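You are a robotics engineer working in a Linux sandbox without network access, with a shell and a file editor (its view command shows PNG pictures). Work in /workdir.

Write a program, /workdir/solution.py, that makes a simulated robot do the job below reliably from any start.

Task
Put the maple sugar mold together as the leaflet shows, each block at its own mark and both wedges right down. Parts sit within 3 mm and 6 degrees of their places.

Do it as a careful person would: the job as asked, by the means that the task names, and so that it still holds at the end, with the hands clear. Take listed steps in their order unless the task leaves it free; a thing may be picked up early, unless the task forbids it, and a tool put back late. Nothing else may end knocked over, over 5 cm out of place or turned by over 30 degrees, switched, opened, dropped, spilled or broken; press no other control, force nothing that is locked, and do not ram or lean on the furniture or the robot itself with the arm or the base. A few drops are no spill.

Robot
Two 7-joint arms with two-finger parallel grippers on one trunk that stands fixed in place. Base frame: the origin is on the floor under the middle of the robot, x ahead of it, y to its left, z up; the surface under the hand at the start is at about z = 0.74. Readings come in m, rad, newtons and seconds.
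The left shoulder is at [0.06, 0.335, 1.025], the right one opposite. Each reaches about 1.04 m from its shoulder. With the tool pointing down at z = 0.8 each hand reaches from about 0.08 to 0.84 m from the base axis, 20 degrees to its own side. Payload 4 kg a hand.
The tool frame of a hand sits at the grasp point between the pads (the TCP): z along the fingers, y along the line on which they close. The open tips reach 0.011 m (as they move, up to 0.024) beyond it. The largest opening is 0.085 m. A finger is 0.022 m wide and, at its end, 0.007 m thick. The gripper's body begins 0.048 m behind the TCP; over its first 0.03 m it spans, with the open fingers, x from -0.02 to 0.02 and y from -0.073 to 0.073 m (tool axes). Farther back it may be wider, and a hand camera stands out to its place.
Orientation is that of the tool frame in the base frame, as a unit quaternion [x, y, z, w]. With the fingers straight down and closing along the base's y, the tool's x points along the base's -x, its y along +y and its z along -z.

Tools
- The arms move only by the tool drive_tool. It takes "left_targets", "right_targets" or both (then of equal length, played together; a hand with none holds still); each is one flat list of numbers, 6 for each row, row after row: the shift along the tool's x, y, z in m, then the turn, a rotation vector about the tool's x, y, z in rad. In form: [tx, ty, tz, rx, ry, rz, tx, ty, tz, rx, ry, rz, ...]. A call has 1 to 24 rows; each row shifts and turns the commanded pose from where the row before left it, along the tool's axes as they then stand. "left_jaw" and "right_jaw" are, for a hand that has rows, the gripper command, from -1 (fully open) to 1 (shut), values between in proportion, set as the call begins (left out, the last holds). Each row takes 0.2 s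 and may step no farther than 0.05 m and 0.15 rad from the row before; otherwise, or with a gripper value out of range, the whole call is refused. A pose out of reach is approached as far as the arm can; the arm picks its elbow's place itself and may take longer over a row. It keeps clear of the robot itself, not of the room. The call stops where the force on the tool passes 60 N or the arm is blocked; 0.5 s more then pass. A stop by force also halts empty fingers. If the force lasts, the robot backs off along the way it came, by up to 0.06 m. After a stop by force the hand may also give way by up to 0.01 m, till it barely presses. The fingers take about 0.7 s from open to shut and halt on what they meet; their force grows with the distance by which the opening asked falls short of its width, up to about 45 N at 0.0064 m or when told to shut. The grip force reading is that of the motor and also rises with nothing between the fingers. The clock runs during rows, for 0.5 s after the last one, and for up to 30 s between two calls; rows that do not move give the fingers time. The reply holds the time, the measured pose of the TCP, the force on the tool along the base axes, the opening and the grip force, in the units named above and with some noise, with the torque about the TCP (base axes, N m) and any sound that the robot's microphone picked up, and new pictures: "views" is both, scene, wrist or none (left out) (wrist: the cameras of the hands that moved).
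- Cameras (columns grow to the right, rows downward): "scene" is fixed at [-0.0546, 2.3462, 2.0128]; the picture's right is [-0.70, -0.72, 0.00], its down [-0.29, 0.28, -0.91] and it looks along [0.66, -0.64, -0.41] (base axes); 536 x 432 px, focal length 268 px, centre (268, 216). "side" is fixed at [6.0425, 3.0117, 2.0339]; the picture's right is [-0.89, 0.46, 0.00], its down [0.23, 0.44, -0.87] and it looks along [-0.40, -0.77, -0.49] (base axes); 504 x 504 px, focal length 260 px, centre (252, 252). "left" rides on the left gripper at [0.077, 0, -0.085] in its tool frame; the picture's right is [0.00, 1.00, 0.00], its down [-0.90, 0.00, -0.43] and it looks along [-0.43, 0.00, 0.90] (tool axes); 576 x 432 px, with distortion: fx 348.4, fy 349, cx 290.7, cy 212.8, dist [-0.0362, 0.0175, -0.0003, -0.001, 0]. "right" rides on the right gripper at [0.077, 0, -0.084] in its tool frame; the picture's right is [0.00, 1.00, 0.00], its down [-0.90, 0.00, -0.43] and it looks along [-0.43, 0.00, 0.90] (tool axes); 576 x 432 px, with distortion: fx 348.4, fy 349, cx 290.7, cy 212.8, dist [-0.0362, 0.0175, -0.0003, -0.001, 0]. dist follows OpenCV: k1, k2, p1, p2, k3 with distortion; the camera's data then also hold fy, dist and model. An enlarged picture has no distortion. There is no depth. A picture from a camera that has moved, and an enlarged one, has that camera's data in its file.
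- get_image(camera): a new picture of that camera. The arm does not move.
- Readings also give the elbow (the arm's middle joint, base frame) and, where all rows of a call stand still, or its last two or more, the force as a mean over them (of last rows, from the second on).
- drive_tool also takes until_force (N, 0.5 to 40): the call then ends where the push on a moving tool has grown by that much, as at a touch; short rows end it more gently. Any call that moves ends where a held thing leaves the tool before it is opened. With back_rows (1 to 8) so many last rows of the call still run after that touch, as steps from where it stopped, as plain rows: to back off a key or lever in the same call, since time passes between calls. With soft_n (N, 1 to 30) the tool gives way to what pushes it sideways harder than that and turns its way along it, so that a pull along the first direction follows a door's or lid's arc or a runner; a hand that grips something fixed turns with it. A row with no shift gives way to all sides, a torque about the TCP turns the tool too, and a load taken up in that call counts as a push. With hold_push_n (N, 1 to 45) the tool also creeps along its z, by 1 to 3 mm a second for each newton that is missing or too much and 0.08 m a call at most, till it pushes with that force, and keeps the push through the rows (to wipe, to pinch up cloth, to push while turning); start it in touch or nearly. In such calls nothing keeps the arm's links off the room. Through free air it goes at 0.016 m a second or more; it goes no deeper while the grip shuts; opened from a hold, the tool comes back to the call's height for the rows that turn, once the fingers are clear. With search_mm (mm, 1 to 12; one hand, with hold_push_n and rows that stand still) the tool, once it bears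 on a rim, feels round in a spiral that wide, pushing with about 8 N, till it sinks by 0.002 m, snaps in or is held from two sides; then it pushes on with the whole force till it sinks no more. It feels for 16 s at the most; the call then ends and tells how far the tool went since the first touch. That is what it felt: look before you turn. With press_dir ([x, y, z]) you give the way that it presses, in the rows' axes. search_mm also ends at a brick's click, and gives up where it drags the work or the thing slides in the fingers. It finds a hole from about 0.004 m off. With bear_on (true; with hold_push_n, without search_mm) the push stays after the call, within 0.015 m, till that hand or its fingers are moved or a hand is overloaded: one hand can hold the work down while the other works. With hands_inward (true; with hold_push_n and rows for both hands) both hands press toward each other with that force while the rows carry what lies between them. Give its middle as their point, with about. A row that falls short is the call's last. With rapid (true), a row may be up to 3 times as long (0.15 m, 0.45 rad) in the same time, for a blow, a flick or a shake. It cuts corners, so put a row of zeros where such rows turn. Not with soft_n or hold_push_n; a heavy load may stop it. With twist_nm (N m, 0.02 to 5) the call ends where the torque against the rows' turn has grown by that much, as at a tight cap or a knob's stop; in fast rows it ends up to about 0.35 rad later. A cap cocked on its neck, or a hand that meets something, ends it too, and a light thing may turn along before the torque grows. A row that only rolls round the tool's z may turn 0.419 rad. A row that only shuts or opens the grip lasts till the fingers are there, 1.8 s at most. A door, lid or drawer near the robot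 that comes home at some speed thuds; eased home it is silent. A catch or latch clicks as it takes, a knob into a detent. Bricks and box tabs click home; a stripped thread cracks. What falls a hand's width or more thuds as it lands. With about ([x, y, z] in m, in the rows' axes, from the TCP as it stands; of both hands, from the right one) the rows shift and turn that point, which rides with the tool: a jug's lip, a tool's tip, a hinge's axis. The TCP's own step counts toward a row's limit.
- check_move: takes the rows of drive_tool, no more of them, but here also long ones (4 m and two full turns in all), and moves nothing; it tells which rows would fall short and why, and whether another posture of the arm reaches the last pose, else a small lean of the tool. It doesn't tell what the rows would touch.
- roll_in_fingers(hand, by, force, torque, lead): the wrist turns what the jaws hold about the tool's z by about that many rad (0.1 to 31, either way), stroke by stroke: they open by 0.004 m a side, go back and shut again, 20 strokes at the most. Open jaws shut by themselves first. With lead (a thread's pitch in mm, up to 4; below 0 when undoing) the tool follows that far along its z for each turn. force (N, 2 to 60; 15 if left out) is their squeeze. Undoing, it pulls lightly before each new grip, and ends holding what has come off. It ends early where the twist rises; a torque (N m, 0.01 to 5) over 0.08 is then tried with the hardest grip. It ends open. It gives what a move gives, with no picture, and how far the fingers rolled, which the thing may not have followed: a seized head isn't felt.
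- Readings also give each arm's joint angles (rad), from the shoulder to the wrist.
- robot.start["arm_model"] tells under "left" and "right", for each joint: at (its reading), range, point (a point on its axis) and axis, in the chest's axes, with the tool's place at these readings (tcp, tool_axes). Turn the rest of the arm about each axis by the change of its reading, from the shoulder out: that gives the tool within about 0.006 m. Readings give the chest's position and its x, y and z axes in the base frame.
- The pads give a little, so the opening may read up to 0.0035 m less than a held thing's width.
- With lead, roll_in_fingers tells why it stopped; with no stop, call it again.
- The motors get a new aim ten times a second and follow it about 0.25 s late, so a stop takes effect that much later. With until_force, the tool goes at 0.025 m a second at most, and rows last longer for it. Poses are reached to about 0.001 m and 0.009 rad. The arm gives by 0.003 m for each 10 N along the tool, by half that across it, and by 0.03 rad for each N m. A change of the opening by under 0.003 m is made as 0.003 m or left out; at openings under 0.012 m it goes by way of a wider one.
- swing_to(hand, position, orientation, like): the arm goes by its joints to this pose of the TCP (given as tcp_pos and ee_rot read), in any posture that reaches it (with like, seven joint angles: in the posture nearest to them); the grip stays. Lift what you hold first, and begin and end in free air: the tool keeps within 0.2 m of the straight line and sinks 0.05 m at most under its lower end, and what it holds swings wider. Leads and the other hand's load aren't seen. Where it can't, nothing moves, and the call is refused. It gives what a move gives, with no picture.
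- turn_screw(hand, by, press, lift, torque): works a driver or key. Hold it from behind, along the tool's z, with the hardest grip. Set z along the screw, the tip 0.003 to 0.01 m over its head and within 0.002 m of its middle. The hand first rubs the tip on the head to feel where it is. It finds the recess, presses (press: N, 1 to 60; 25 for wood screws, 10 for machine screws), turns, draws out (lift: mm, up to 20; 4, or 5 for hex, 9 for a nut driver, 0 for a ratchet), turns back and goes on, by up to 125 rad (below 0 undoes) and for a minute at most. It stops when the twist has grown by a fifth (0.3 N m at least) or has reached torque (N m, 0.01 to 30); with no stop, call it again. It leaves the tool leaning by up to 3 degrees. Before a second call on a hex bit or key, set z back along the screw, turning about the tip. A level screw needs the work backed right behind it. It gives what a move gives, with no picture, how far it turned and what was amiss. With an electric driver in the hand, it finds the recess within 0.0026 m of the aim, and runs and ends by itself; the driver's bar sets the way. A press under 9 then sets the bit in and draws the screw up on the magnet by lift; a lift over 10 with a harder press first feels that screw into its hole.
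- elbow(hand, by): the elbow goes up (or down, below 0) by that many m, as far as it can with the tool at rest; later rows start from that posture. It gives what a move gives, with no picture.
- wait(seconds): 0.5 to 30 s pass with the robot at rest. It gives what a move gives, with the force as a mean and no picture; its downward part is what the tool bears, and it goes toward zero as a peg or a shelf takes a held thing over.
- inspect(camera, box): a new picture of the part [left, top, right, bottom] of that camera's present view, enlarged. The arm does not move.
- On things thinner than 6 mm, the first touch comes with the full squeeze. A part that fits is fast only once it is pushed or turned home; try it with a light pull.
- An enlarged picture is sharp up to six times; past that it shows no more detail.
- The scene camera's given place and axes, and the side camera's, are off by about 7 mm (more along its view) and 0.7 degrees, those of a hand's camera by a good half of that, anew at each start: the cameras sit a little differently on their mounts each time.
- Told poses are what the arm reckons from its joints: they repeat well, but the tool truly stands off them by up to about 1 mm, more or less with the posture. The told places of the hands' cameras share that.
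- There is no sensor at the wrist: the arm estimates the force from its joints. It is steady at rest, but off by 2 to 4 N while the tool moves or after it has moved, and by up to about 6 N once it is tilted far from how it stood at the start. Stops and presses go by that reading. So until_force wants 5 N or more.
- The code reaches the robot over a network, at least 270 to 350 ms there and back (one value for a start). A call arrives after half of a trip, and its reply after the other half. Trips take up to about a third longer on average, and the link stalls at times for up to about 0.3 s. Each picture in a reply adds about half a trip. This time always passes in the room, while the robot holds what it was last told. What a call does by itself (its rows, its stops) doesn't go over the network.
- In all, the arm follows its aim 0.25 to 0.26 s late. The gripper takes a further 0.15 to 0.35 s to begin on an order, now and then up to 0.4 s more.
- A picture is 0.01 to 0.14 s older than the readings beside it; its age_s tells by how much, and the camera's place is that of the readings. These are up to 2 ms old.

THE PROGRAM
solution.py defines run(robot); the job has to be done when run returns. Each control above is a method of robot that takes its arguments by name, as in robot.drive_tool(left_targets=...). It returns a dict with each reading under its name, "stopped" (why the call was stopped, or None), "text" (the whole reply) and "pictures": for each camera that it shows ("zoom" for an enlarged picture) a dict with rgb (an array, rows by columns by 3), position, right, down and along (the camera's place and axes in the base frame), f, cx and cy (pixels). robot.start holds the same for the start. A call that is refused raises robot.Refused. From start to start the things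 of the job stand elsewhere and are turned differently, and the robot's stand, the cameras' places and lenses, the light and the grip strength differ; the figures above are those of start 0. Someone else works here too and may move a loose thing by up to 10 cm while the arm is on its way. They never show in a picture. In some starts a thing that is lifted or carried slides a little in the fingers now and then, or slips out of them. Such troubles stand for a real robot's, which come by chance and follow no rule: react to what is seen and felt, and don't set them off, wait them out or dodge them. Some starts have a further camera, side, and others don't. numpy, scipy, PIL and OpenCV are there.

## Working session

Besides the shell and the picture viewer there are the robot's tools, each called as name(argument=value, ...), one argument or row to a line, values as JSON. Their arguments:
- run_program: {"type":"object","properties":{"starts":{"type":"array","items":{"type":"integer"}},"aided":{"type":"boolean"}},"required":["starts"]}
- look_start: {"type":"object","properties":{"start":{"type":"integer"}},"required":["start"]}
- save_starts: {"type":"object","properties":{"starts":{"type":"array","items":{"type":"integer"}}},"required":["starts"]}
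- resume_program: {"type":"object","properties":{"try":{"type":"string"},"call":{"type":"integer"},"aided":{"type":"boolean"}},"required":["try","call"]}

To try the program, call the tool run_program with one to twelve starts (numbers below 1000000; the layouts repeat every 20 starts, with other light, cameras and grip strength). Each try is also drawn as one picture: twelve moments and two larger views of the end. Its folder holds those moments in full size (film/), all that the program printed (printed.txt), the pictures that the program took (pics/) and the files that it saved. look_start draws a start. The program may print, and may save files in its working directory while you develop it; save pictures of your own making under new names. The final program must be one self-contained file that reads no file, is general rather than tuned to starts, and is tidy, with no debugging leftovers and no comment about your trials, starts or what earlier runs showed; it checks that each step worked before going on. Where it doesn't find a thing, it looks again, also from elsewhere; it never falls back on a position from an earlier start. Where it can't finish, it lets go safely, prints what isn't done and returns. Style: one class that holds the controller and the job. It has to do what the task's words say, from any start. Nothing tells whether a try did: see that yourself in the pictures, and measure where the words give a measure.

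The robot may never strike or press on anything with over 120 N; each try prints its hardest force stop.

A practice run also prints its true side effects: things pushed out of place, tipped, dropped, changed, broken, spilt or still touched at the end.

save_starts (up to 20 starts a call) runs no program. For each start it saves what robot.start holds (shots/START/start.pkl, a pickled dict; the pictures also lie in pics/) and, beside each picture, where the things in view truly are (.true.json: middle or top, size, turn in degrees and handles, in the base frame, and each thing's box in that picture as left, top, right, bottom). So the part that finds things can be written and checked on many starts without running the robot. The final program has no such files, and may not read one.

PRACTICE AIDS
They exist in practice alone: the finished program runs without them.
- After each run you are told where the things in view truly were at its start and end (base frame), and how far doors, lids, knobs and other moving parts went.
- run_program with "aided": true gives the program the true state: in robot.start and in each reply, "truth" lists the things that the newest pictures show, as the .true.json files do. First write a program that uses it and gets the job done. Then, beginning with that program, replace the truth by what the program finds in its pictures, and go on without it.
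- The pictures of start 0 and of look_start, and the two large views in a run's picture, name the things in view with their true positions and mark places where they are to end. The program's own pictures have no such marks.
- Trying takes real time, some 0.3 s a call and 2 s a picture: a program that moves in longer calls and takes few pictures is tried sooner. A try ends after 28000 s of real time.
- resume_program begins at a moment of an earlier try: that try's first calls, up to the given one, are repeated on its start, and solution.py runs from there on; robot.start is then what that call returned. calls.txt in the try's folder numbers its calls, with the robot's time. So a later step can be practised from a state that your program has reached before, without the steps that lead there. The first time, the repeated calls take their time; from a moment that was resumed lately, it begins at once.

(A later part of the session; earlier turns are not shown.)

View /workdir/pics/mont0.jpg

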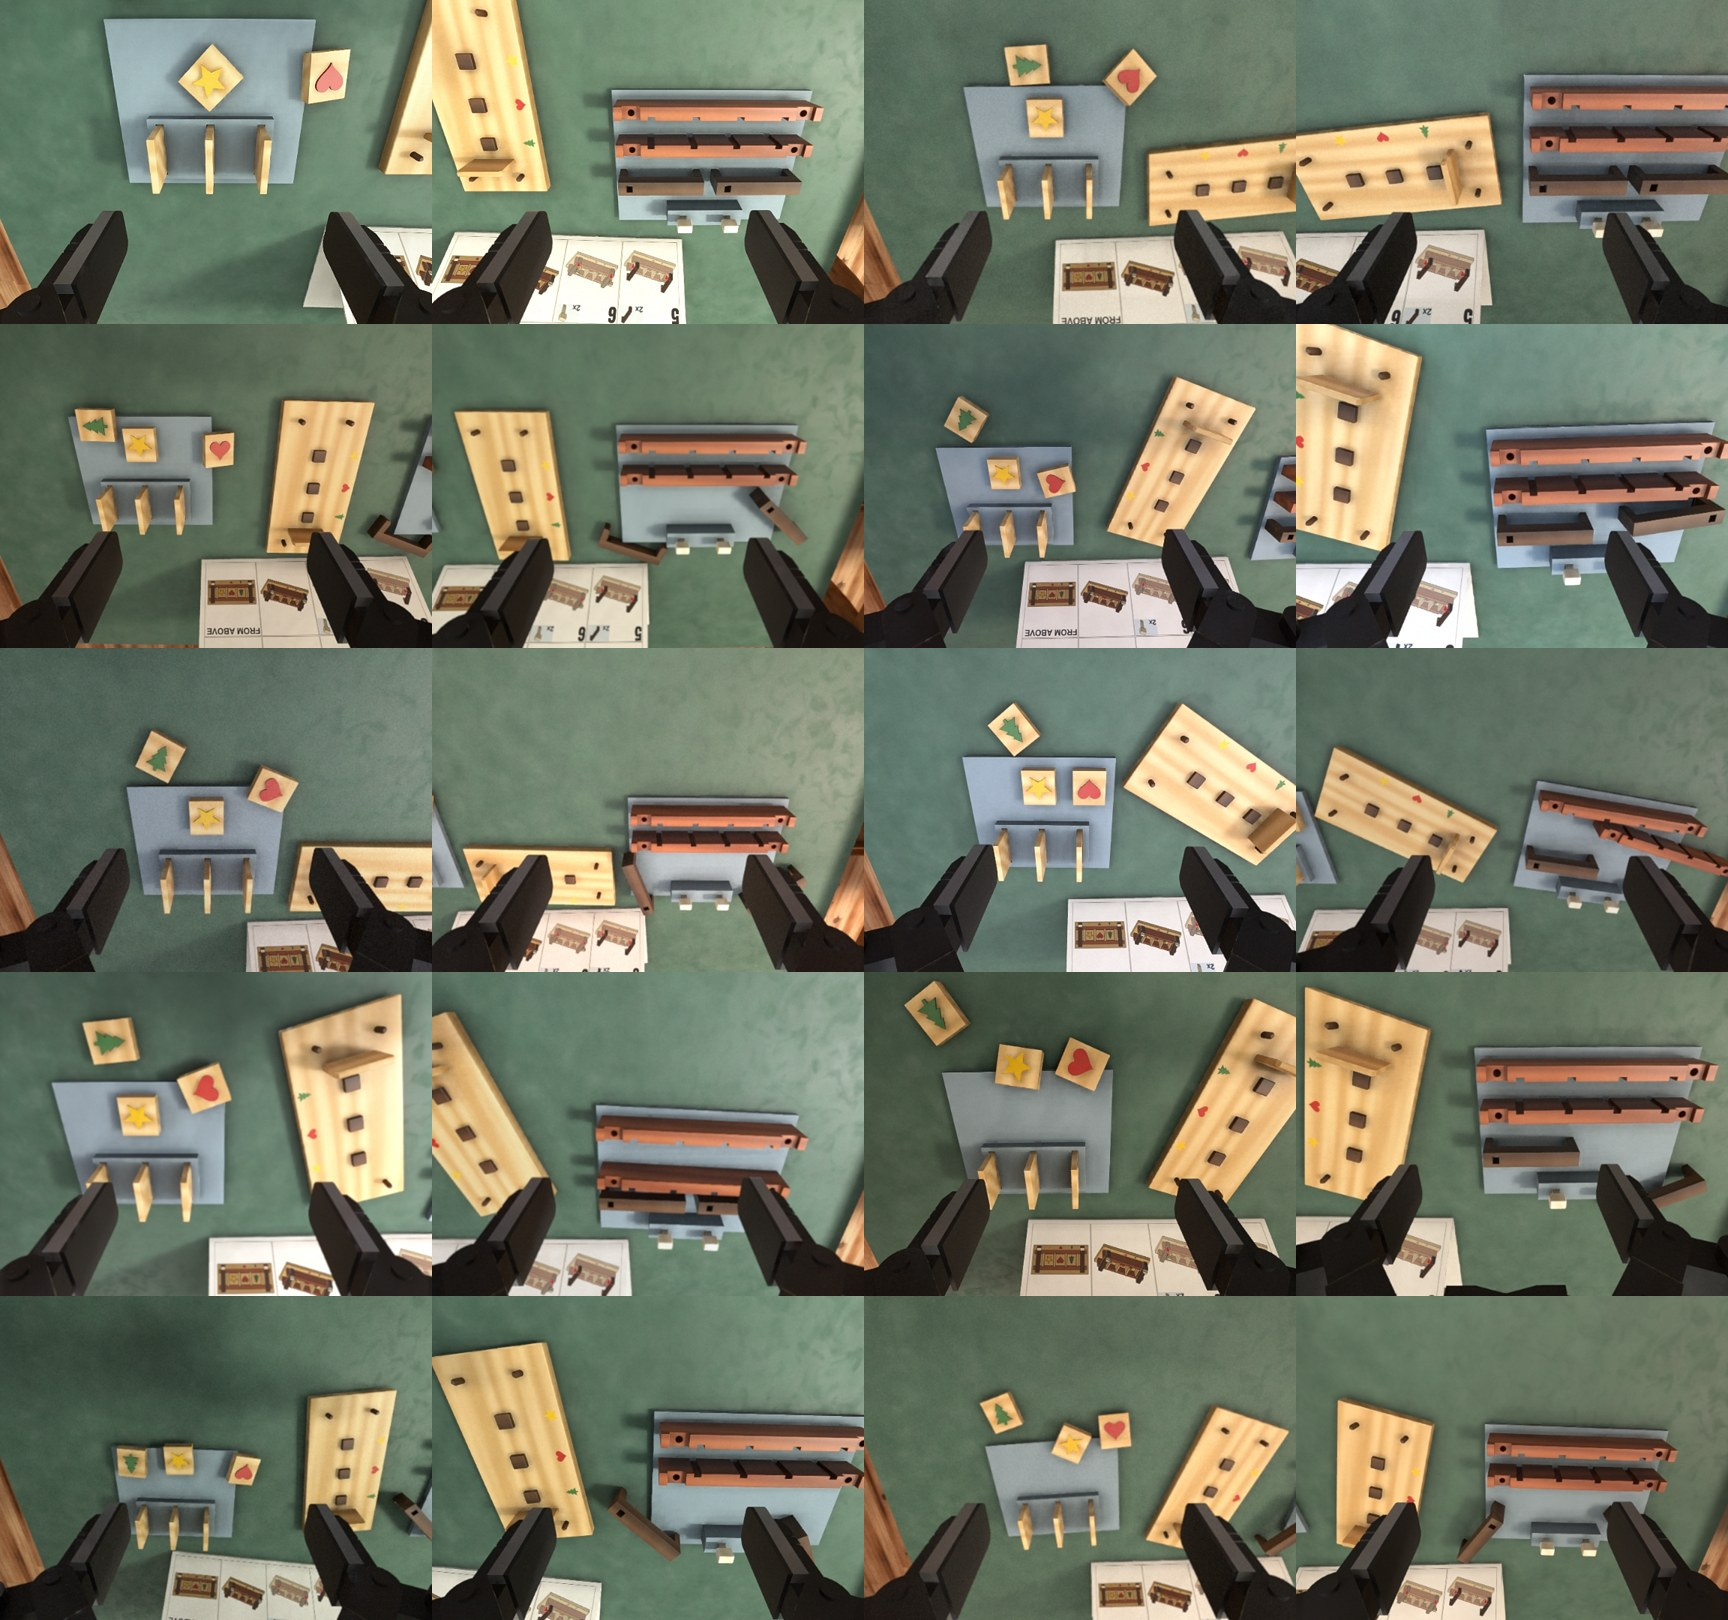

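View /workdir/pics/mont1.jpg

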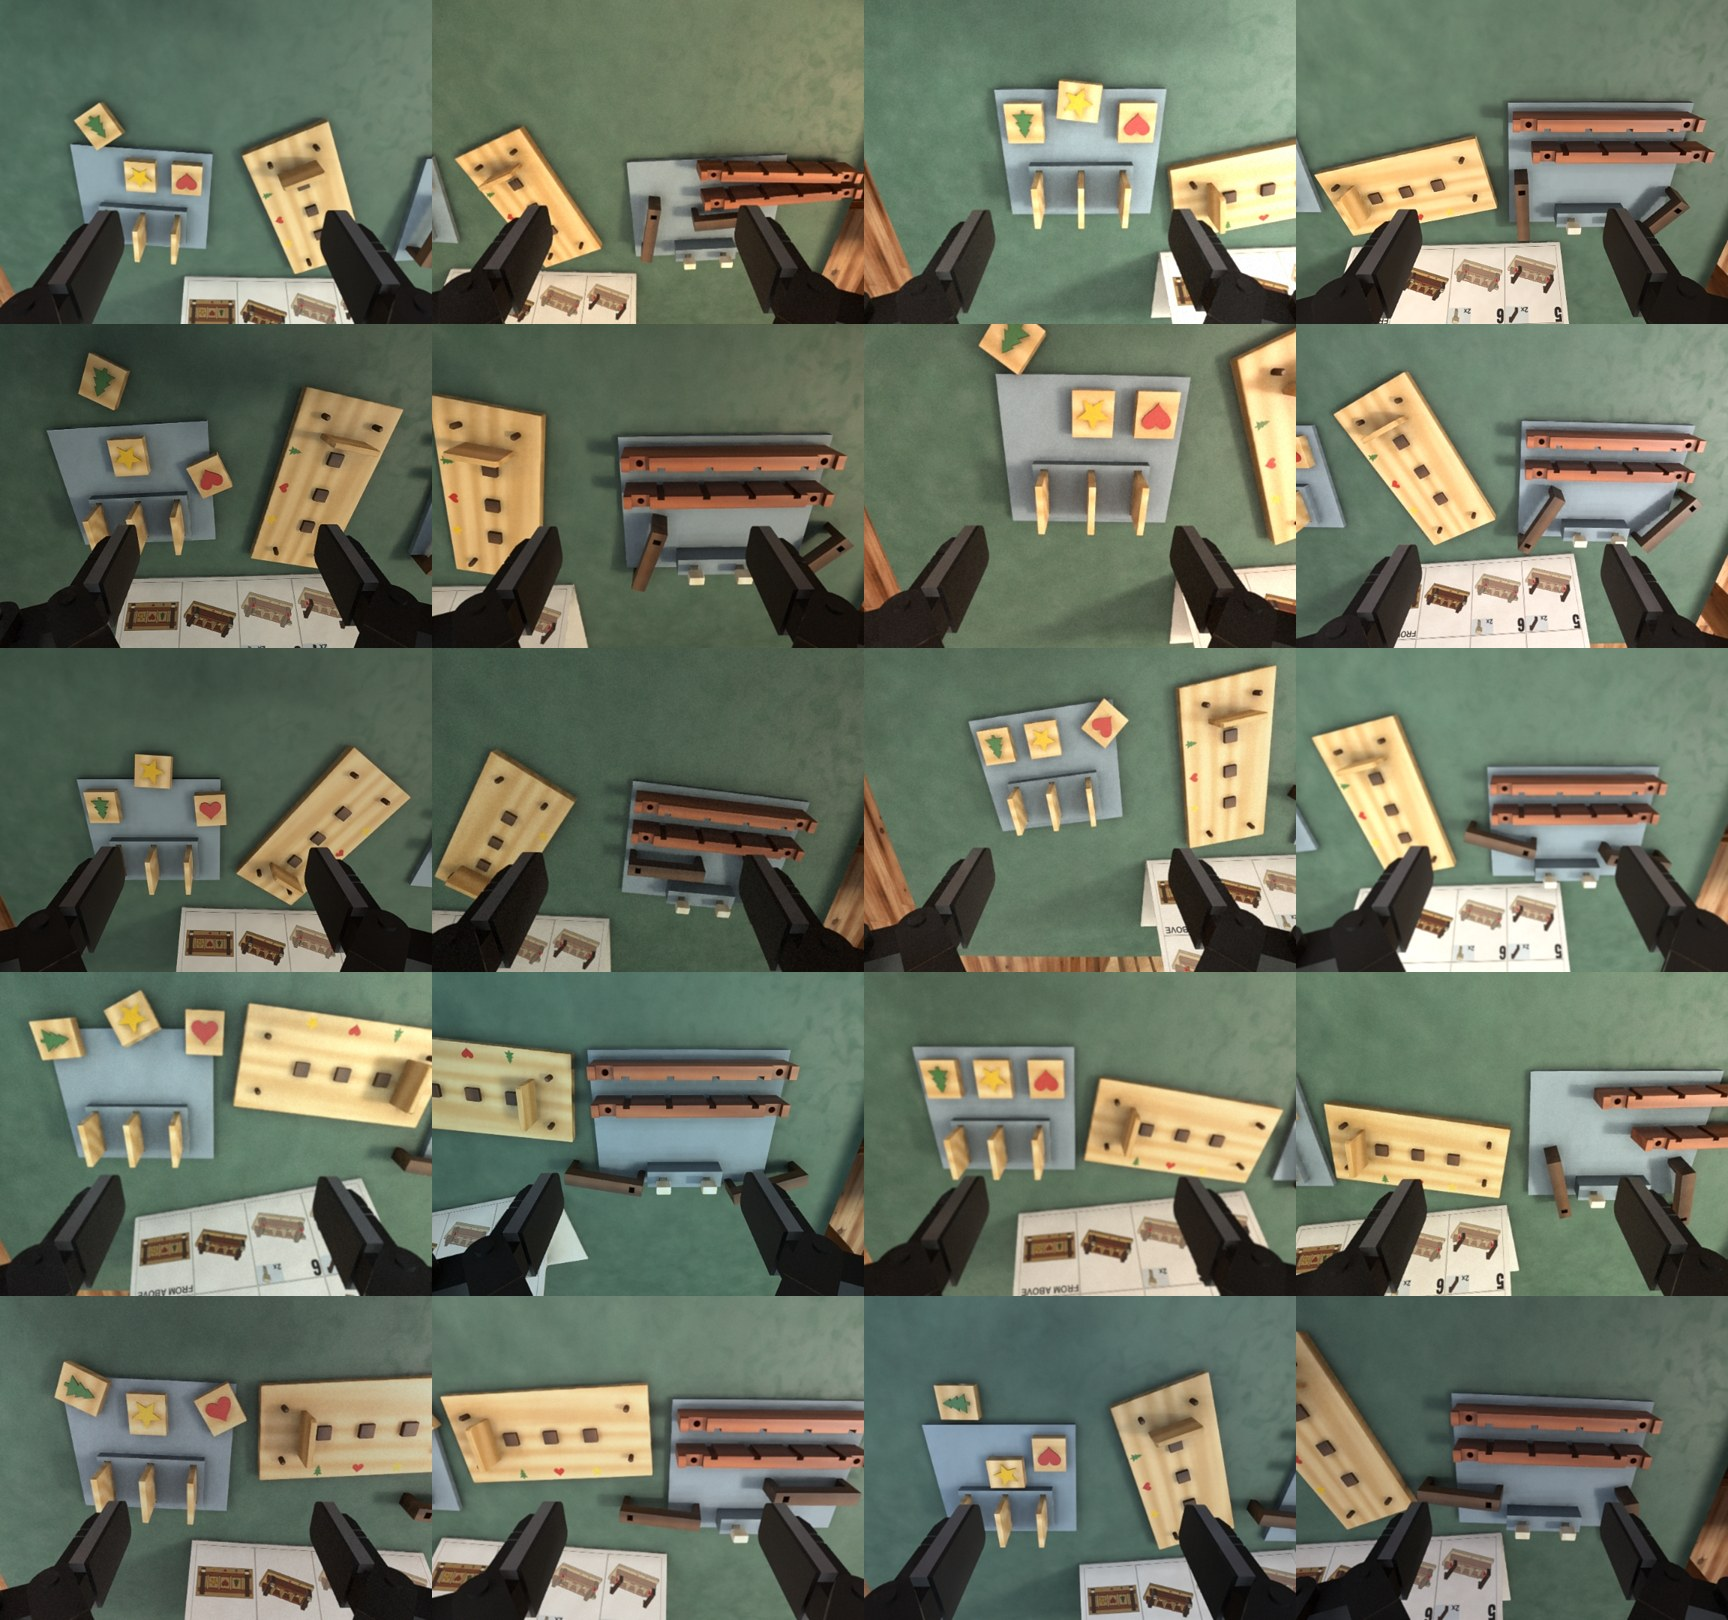

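```bash
cd /workdir; cat > solution.py <<'E'
import numpy as np, pickle, time, os, sys
from scipy.spatial.transform import Rotation as Rot
DOWN=np.array([[-1.,0,0],[0,1,0],[0,0,-1]])
def Rz(a): return Rot.from_euler('z',a,degrees=True).as_matrix()
def Ry(a): return Rot.from_euler('y',a,degrees=True).as_matrix()
def Rx(a): return Rot.from_euler('x',a,degrees=True).as_matrix()
class C:
    def __init__(s,robot):
        s.r=robot; s.o=robot.start; s.log=[]
    def pose(s,h):
        return np.array(s.o[h+'_tcp_pos']),Rot.from_quat(s.o[h+'_ee_rot']).as_matrix()
    def go(s,h,p,R,jaw=None,**k):
        p0,R0=s.pose(h); p=np.array(p,float)
        rv=Rot.from_matrix(R0.T@R).as_rotvec()
        n=max(1,int(np.ceil(np.linalg.norm(p-p0)/0.04)),int(np.ceil(np.linalg.norm(rv)/0.14)))
        rows=[];Rc=R0
        for i in range(n):
            rows.append(list(Rc.T@(p-p0)/n)+list(rv/n)); Rc=Rc@Rot.from_rotvec(rv/n).as_matrix()
        for i in range(0,n,24):
            a={h+'_targets':[float(x) for r in rows[i:i+24] for x in r]}
            if jaw is not None: a[h+'_jaw']=jaw
            s.o=s.r.drive_tool(**a,**k)
        p1,R1=s.pose(h)
        print('go',h,np.round(p,4),'err',np.round((p1-p)*1e3,1),np.round(np.degrees(Rot.from_matrix(R1@R.T).as_rotvec()),2),s.o['stopped'],s.o['t'])
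def run(robot):
    print(os.getcwd(), os.listdir('.'), __file__)
    c=C(robot)
    c.go('left',[0.62,0.08,1.0],Ry(-35)@DOWN)
    print(c.o['text'])
    o=robot.get_image(camera='left'); print(o['text'], o.keys())
    o=robot.inspect(camera='left',box=[96,20,480,308]); print(o['text'], {k:v for k,v in o['pictures']['zoom'].items() if k!='rgb'}, o['pictures']['zoom']['rgb'].shape)
    c.go('left',[0.60,0.08,0.93],Ry(-45)@DOWN)
    o=robot.get_image(camera='left')
    for b in ([0,0,288,216],[288,0,576,216],[0,150,288,366],[288,150,576,366]):
        o=robot.inspect(camera='left',box=b); print(o['text'])
E
```

```text
(no output)
```

run_program(
  starts=[0],
  aided=true,
)

```text
start 0: the program ran to its end; ended at 8 s after 9 calls; force stops 0; side effects: none; picture: runs/002_start0/film.png
truly, at the start (base frame, m): mold base middle [0.504, -0.006, 0.771], turned -180.0 degrees; tree block middle [0.413, -0.384, 0.749], turned 95.0 degrees; heart block middle [0.522, -0.175, 0.756], turned -85.0 degrees; star block middle [0.525, -0.304, 0.76], turned 45.0 degrees; divider middle [0.61, -0.245, 0.783], turned -90.0 degrees; divider middle [0.61, -0.305, 0.783], turned -90.0 degrees; divider middle [0.61, -0.365, 0.783], turned -90.0 degrees; mold side middle [0.508, 0.32, 0.773], turned -90.0 degrees; yoke middle [0.62, 0.391, 0.773], turned 0.0 degrees; wedge middle [0.683, 0.354, 0.781], turned -90.0 degrees; mold side middle [0.56, 0.32, 0.773], turned 90.0 degrees; yoke middle [0.62, 0.247, 0.773], turned 0.0 degrees; wedge middle [0.683, 0.284, 0.781], turned -90.0 degrees; mold print board middle [0.565, -0.305, 0.752], turned -90.0 degrees; mold frame board middle [0.598, 0.32, 0.76], turned -90.0 degrees; sugar mold leaflet middle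 [0.847, 0.077, 0.873], turned -92.0 degrees
truly, at the end (base frame, m): mold base middle [0.504, -0.006, 0.771], turned -180.0 degrees; tree block middle [0.413, -0.384, 0.749], turned 95.0 degrees; heart block middle [0.522, -0.175, 0.756], turned -85.0 degrees; star block middle [0.525, -0.304, 0.76], turned 45.0 degrees; divider middle [0.61, -0.245, 0.783], turned -90.0 degrees; divider middle [0.61, -0.305, 0.783], turned -90.0 degrees; divider middle [0.61, -0.365, 0.783], turned -90.0 degrees; mold side middle [0.508, 0.32, 0.773], turned -90.0 degrees; yoke middle [0.62, 0.391, 0.773], turned 0.0 degrees; mold side middle [0.56, 0.32, 0.773], turned 90.0 degrees; yoke middle [0.62, 0.247, 0.773], turned 0.0 degrees; wedge middle [0.683, 0.284, 0.781], turned -90.0 degrees; mold print board middle [0.565, -0.305, 0.752], turned -90.0 degrees; sugar mold leaflet middle [0.847, 0.077, 0.873], turned -92.0 degrees; mold frame board middle [0.598, 0.32, 0.76], turned -90.0 degrees
/workdir/runs/002_start0 ['.link', 'solution.py', 'printed.txt', 'pics'] solution.py
go left [0.62 0.08 1.  ] err [-0.3 -0.5  0.1] [-0.03 -0.02  0.11] None 2.1
t: 2.1
left_tcp_pos: [0.6197, 0.0795, 1.0001]
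left_ee_rot: [-0.001, 0.954, 0.0, 0.301]
left_wrist_force: [0.3, -0.2, -0.3]
left_ft_torque: [0.13, -0.18, 0.05]
left_finger_gap: 0.0853
left_grasp_force: 0.1
left_joint angles: [0.426, 0.459, -0.222, 1.62, 0.728, 0.674, 2.051]
left_elbow: [0.231, 0.2577, 1.403]
right_tcp_pos: [0.5551, -0.2912, 0.9844]
right_ee_rot: [0.0, 1.0, 0.0, 0.0]
right_wrist_force: [0.2, -0.1, 0.2]
right_ft_torque: [0.0, 0.03, 0.02]
right_finger_gap: 0.0853
right_grasp_force: 0.0
right_joint angles: [-0.49, 0.728, -1.082, 1.382, 0.639, 1.403, 2.555]
right_elbow: [0.299, -0.4671, 1.3428]
left joints allow a turn about the tool's z of: [1.222, -6.283]
chest position: [0.0001, -0.0, 1.0249]
chest axes: [[1.0, -0.0001, 0.0], [0.0001, 1.0, 0.0], [0.0, 0.0, 1.0]]
taken dict_keys(['stopped', 'text', 'taken', 'truth', 'pictures'])
1.48 times; it has an f, cx and cy of its own {'position': array([0.507 , 0.0805, 1.0246]), 'right': array([-0.003 ,  1.    , -0.0018]), 'down': array([0.4916, 0.0031, 0.8708]), 'along': array([ 0.8708,  0.0017, -0.4916]), 'f': 514.6, 'cx': 291.3, 'cy': 290.9, 'age_s': 0.043} (435, 576, 3)
go left [0.6  0.08 0.93] err [ 0.2  0.8 -0.2] [ 0.   -0.18  0.  ] None 5.2
1.97 times; it has an f, cx and cy of its own
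1.96 times; it has an f, cx and cy of its own
1.97 times; it has an f, cx and cy of its own
1.96 times; it has an f, cx and cy of its own
```

```bash
cd /workdir; ls -R runs/002_start0; cat runs/002_start0/calls.txt; python3 - <<'E'
from PIL import Image
import glob
fs=sorted(glob.glob('runs/002_start0/pics/*zoom*.png'))
print(fs)
W=Image.new('RGB',(1152,864))
for i,f in enumerate(fs[1:]):
    W.paste(Image.open(f),((i%2)*576,(i//2)*432))
W.rotate(180).save('pics/a.png')
E
```

```text
runs/002_start0:
calls.txt
film
film.png
pics
printed.txt
solution.py

runs/002_start0/film:
00_0s.png
01_0s.png
02_0s.png
03_5s.png
04_5s.png
05_5s.png
06_5s.png
07_5s.png
08_5s.png
09_8s.png
10_8s.png
11_8s.png

runs/002_start0/pics:
000_left.json
000_left.png
000_right.json
000_right.png
000_scene.json
000_scene.png
000_side.json
000_side.png
002_left.json
002_left.png
003_zoom.json
003_zoom.png
006_left.json
006_left.png
007_zoom.json
007_zoom.png
008_zoom.json
008_zoom.png
009_zoom.json
009_zoom.png
010_zoom.json
010_zoom.png
1 2.1 s drive_tool
2 2.5 s get_image
3 3.0 s inspect
4 5.2 s drive_tool
5 5.6 s get_image
6 6.1 s inspect
7 6.6 s inspect
8 7.1 s inspect
9 7.7 s inspect
['runs/002_start0/pics/003_zoom.png', 'runs/002_start0/pics/007_zoom.png', 'runs/002_start0/pics/008_zoom.png', 'runs/002_start0/pics/009_zoom.png', 'runs/002_start0/pics/010_zoom.png']
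```

View /workdir/pics/a.png

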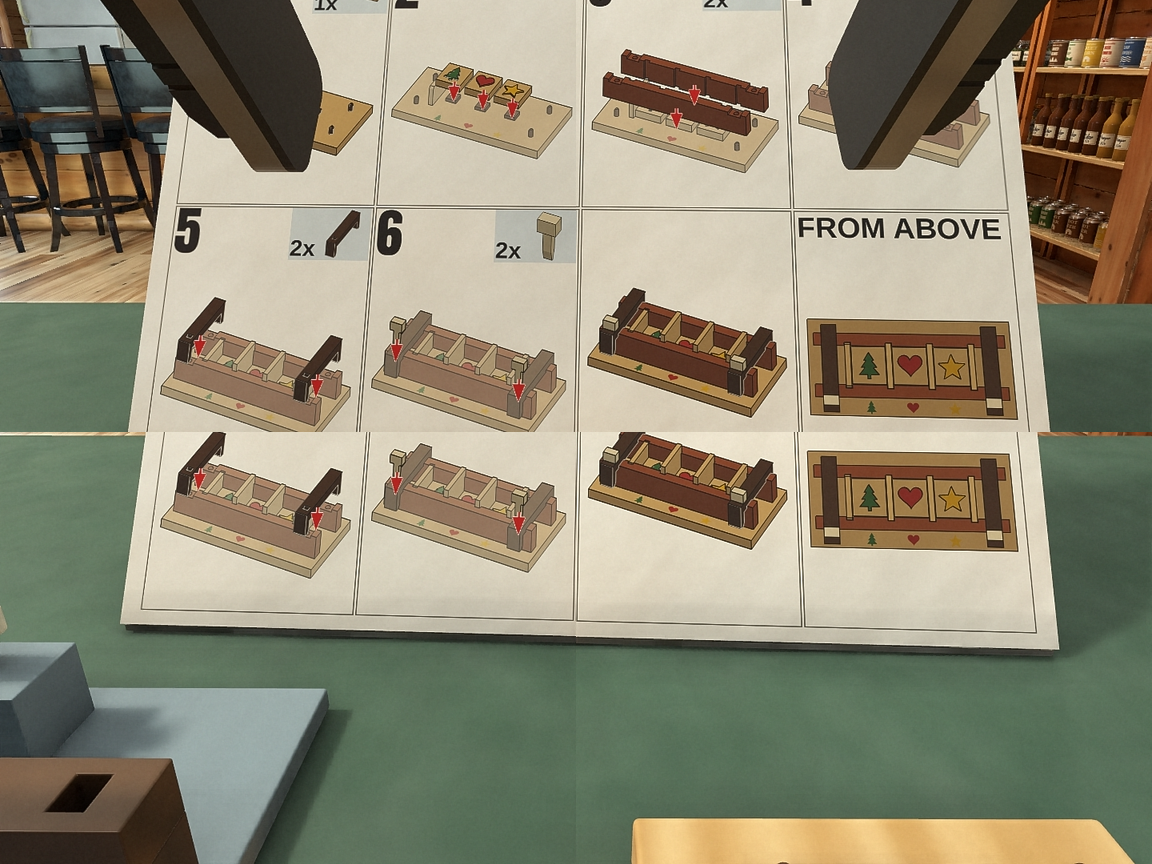

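View /workdir/runs/002_start0/film.png

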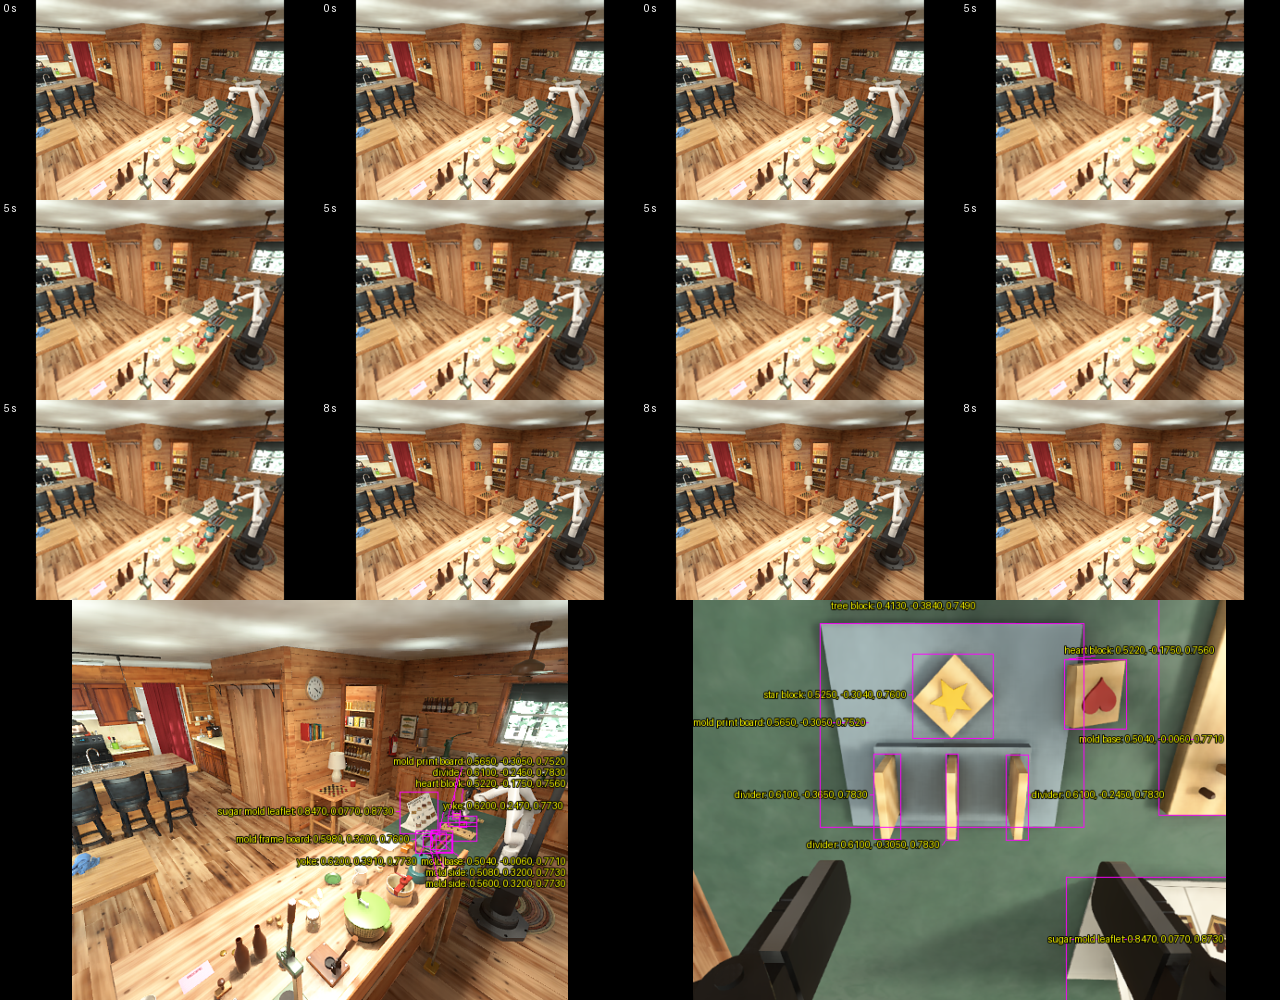

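```bash
cd /workdir; cat > lib.py <<'E'
import numpy as np, pickle, time, os, sys
from scipy.spatial.transform import Rotation as Rot
DOWN=np.array([[-1.,0,0],[0,1,0],[0,0,-1]])
def Rz(a): return Rot.from_euler('z',a,degrees=True).as_matrix()
def Ry(a): return Rot.from_euler('y',a,degrees=True).as_matrix()
def Rx(a): return Rot.from_euler('x',a,degrees=True).as_matrix()
class C:
    def __init__(s,robot):
        s.r=robot; s.o=robot.start; s.log=[]
    def pose(s,h):
        return np.array(s.o[h+'_tcp_pos']),Rot.from_quat(s.o[h+'_ee_rot']).as_matrix()
    def go(s,h,p,R,jaw=None,**k):
        p0,R0=s.pose(h); p=np.array(p,float)
        rv=Rot.from_matrix(R0.T@R).as_rotvec()
        n=max(1,int(np.ceil(np.linalg.norm(p-p0)/0.04)),int(np.ceil(np.linalg.norm(rv)/0.14)))
        rows=[];Rc=R0
        for i in range(n):
            rows.append(list(Rc.T@(p-p0)/n)+list(rv/n)); Rc=Rc@Rot.from_rotvec(rv/n).as_matrix()
        for i in range(0,n,24):
            a={h+'_targets':[float(x) for r in rows[i:i+24] for x in r]}
            if jaw is not None: a[h+'_jaw']=jaw
            s.o=s.r.drive_tool(**a,**k)
        p1,R1=s.pose(h)
        print('go',h,np.round(p,4),'err',np.round((p1-p)*1e3,1),np.round(np.degrees(Rot.from_matrix(R1@R.T).as_rotvec()),2),s.o['stopped'],s.o['t'],s.o[h+'_wrist_force'])
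    def lookat(s,h,tgt,dist,yaw,pitch,up=0.1):
        # camera axis pitch from straight down
        R=Rz(yaw)@Ry(-(pitch-25.47))@DOWN
        al=R@np.array([-0.43,0,0.903])
        cam=np.array(tgt)-al*dist
        s.go(h,cam-R@np.array([0.077,0,-0.085]),R)
    def zoom(s,h,box,name):
        o=s.r.inspect(camera=h,box=box); p=o['pictures']['zoom']
        pickle.dump((p,o.get('truth')),open(name+'.pkl','wb'))
        from PIL import Image; Image.fromarray(p['rgb']).save(name+'.png'); return p
    def zoomat(s,h,pt,w,name,cam=None):
        p,R=s.pose(h); q=R.T@(np.array(pt)-p)-np.array([0.077,0,-0.085])
        z=q@[-0.43,0,0.903]; u=290.7+348.4*q[1]/z; v=212.8+349*(q@[-0.903,0,-0.43])/z
        return s.zoom(h,[int(u-w/2),int(v-w*3/8),int(u+w/2),int(v+w*3/8)],name)
E
cat > tail.py <<'E'
def run(robot):
    c=C(robot)
    c.go('left',[0.60,0.08,0.99],Ry(-50)@DOWN)
    c.zoom('left',[0,0,576,432],'l0')
    k=0
    for z,x in ((0.935,0.87),(0.83,0.80)):
        for y in (0.235,0.13,0.025,-0.08):
            c.zoomat('left',[x,y,z],150,'p%d'%k);k+=1
    c.lookat('left',[0.56,0.32,0.77],0.30,0,45)
    c.zoomat('left',[0.56,0.32,0.77],400,'f0')
    c.zoomat('left',[0.53,0.21,0.77],150,'f1')
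    c.lookat('left',[0.56,0.25,0.77],0.30,90,50)
    c.zoomat('left',[0.58,0.25,0.77],400,'f2')
    c.zoomat('left',[0.53,0.20,0.77],130,'f3')
    c.zoomat('left',[0.65,0.22,0.77],170,'f4')
    c.lookat('left',[0.60,0.32,0.77],0.30,-90,50)
    c.zoomat('left',[0.58,0.40,0.77],400,'f5')
    c.lookat('left',[0.52,0.0,0.77],0.30,-90,45)
    c.zoomat('left',[0.5,0.0,0.77],400,'b0')
    c.zoomat('left',[0.58,0.0,0.77],160,'b1')
    c.lookat('right',[0.58,-0.3,0.77],0.28,60,55)
    c.zoomat('right',[0.58,-0.3,0.77],300,'d0')
E
cat lib.py tail.py > solution.py
```

```text
(no output)
```

run_program(
  starts=[0],
)

```text
start 0: the program crashed; ended at 24 s after 19 calls; force stops 0; side effects: none; picture: runs/003_start0/film.png
truly, at the start (base frame, m): mold base middle [0.504, -0.006, 0.771], turned -180.0 degrees; tree block middle [0.413, -0.384, 0.749], turned 95.0 degrees; heart block middle [0.522, -0.175, 0.756], turned -85.0 degrees; star block middle [0.525, -0.304, 0.76], turned 45.0 degrees; divider middle [0.61, -0.245, 0.783], turned -90.0 degrees; divider middle [0.61, -0.305, 0.783], turned -90.0 degrees; divider middle [0.61, -0.365, 0.783], turned -90.0 degrees; mold side middle [0.508, 0.32, 0.773], turned -90.0 degrees; yoke middle [0.62, 0.391, 0.773], turned 0.0 degrees; wedge middle [0.683, 0.354, 0.781], turned -90.0 degrees; mold side middle [0.56, 0.32, 0.773], turned 90.0 degrees; yoke middle [0.62, 0.247, 0.773], turned 0.0 degrees; wedge middle [0.683, 0.284, 0.781], turned -90.0 degrees; mold print board middle [0.565, -0.305, 0.752], turned -90.0 degrees; mold frame board middle [0.598, 0.32, 0.76], turned -90.0 degrees; sugar mold leaflet middle [0.847, 0.077, 0.873], turned -92.0 degrees
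truly, at the end (base frame, m): mold base middle [0.504, -0.006, 0.771], turned -180.0 degrees; tree block middle [0.413, -0.384, 0.749], turned 95.0 degrees; heart block middle [0.522, -0.175, 0.756], turned -85.0 degrees; star block middle [0.525, -0.304, 0.76], turned 45.0 degrees; divider middle [0.61, -0.245, 0.783], turned -90.0 degrees; divider middle [0.61, -0.305, 0.783], turned -90.0 degrees; divider middle [0.61, -0.365, 0.783], turned -90.0 degrees; mold side middle [0.508, 0.32, 0.773], turned -90.0 degrees; yoke middle [0.62, 0.391, 0.773], turned 0.0 degrees; wedge middle [0.683, 0.354, 0.781], turned -90.0 degrees; mold side middle [0.56, 0.32, 0.773], turned 90.0 degrees; yoke middle [0.62, 0.247, 0.773], turned 0.0 degrees; wedge middle [0.683, 0.284, 0.781], turned -90.0 degrees; mold frame board middle [0.598, 0.32, 0.76], turned -90.0 degrees; mold print board middle [0.565, -0.305, 0.752], turned -90.0 degrees; lamp battery middle [0.63, 0.72, 0.881], turned -86.0 degrees
go left [0.6  0.08 0.99] err [-0.2  0.3  0.1] [0.   0.05 0.  ] None 2.6 [0.9, -0.9, -0.1]
go left [0.4488 0.32   0.9278] err [-0.  -1.  -0.2] [-0.19 -0.28 -0.26] None 11.4 [0.5, -0.1, 0.6]
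go left [0.56   0.1255 0.9175] err [ 1.3  1.8 -1.5] [0.06 0.38 0.17] None 16.3 [1.4, -0.1, -0.3]
go left [0.6    0.4445 0.9175] err [-0.4  0.1  1. ] [ 0.03 -0.32  0.07] None 23.9 [0.7, -0.1, 0.3]
Traceback (most recent call last):
  File "solution.py", line 55, in run
    c.zoomat('left',[0.58,0.40,0.77],400,'f5')
    ~~~~~~~~^^^^^^^^^^^^^^^^^^^^^^^^^^^^^^^^^^
  File "solution.py", line 38, in zoomat
    return s.zoom(h,[int(u-w/2),int(v-w*3/8),int(u+w/2),int(v+w*3/8)],name)
           ~~~~~~^^^^^^^^^^^^^^^^^^^^^^^^^^^^^^^^^^^^^^^^^^^^^^^^^^^^^^^^^^
  File "solution.py", line 32, in zoom
    o=s.r.inspect(camera=h,box=box); p=o['pictures']['zoom']
Refused: -12 is not a number from 0 to 432
```

```bash
cd /workdir; cat > mont.py <<'E'
import sys
from PIL import Image
# mont.py out cols rot files...
out,cols,rot=sys.argv[1],int(sys.argv[2]),int(sys.argv[3]); fs=sys.argv[4:]
W=Image.new('RGB',(576*cols,436*((len(fs)+cols-1)//cols)))
for i,f in enumerate(fs):
    im=Image.open(f).convert('RGB')
    W.paste(im.rotate(rot),((i%cols)*576,(i//cols)*436))
W.save(out,quality=92)
E
R=runs/003_start0; python3 mont.py pics/a.jpg 3 180 $R/p[0-7].png $R/l0.png;  python3 mont.py pics/b.jpg 3 180 $R/f[0-4].png
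```

```text
(no output)
```

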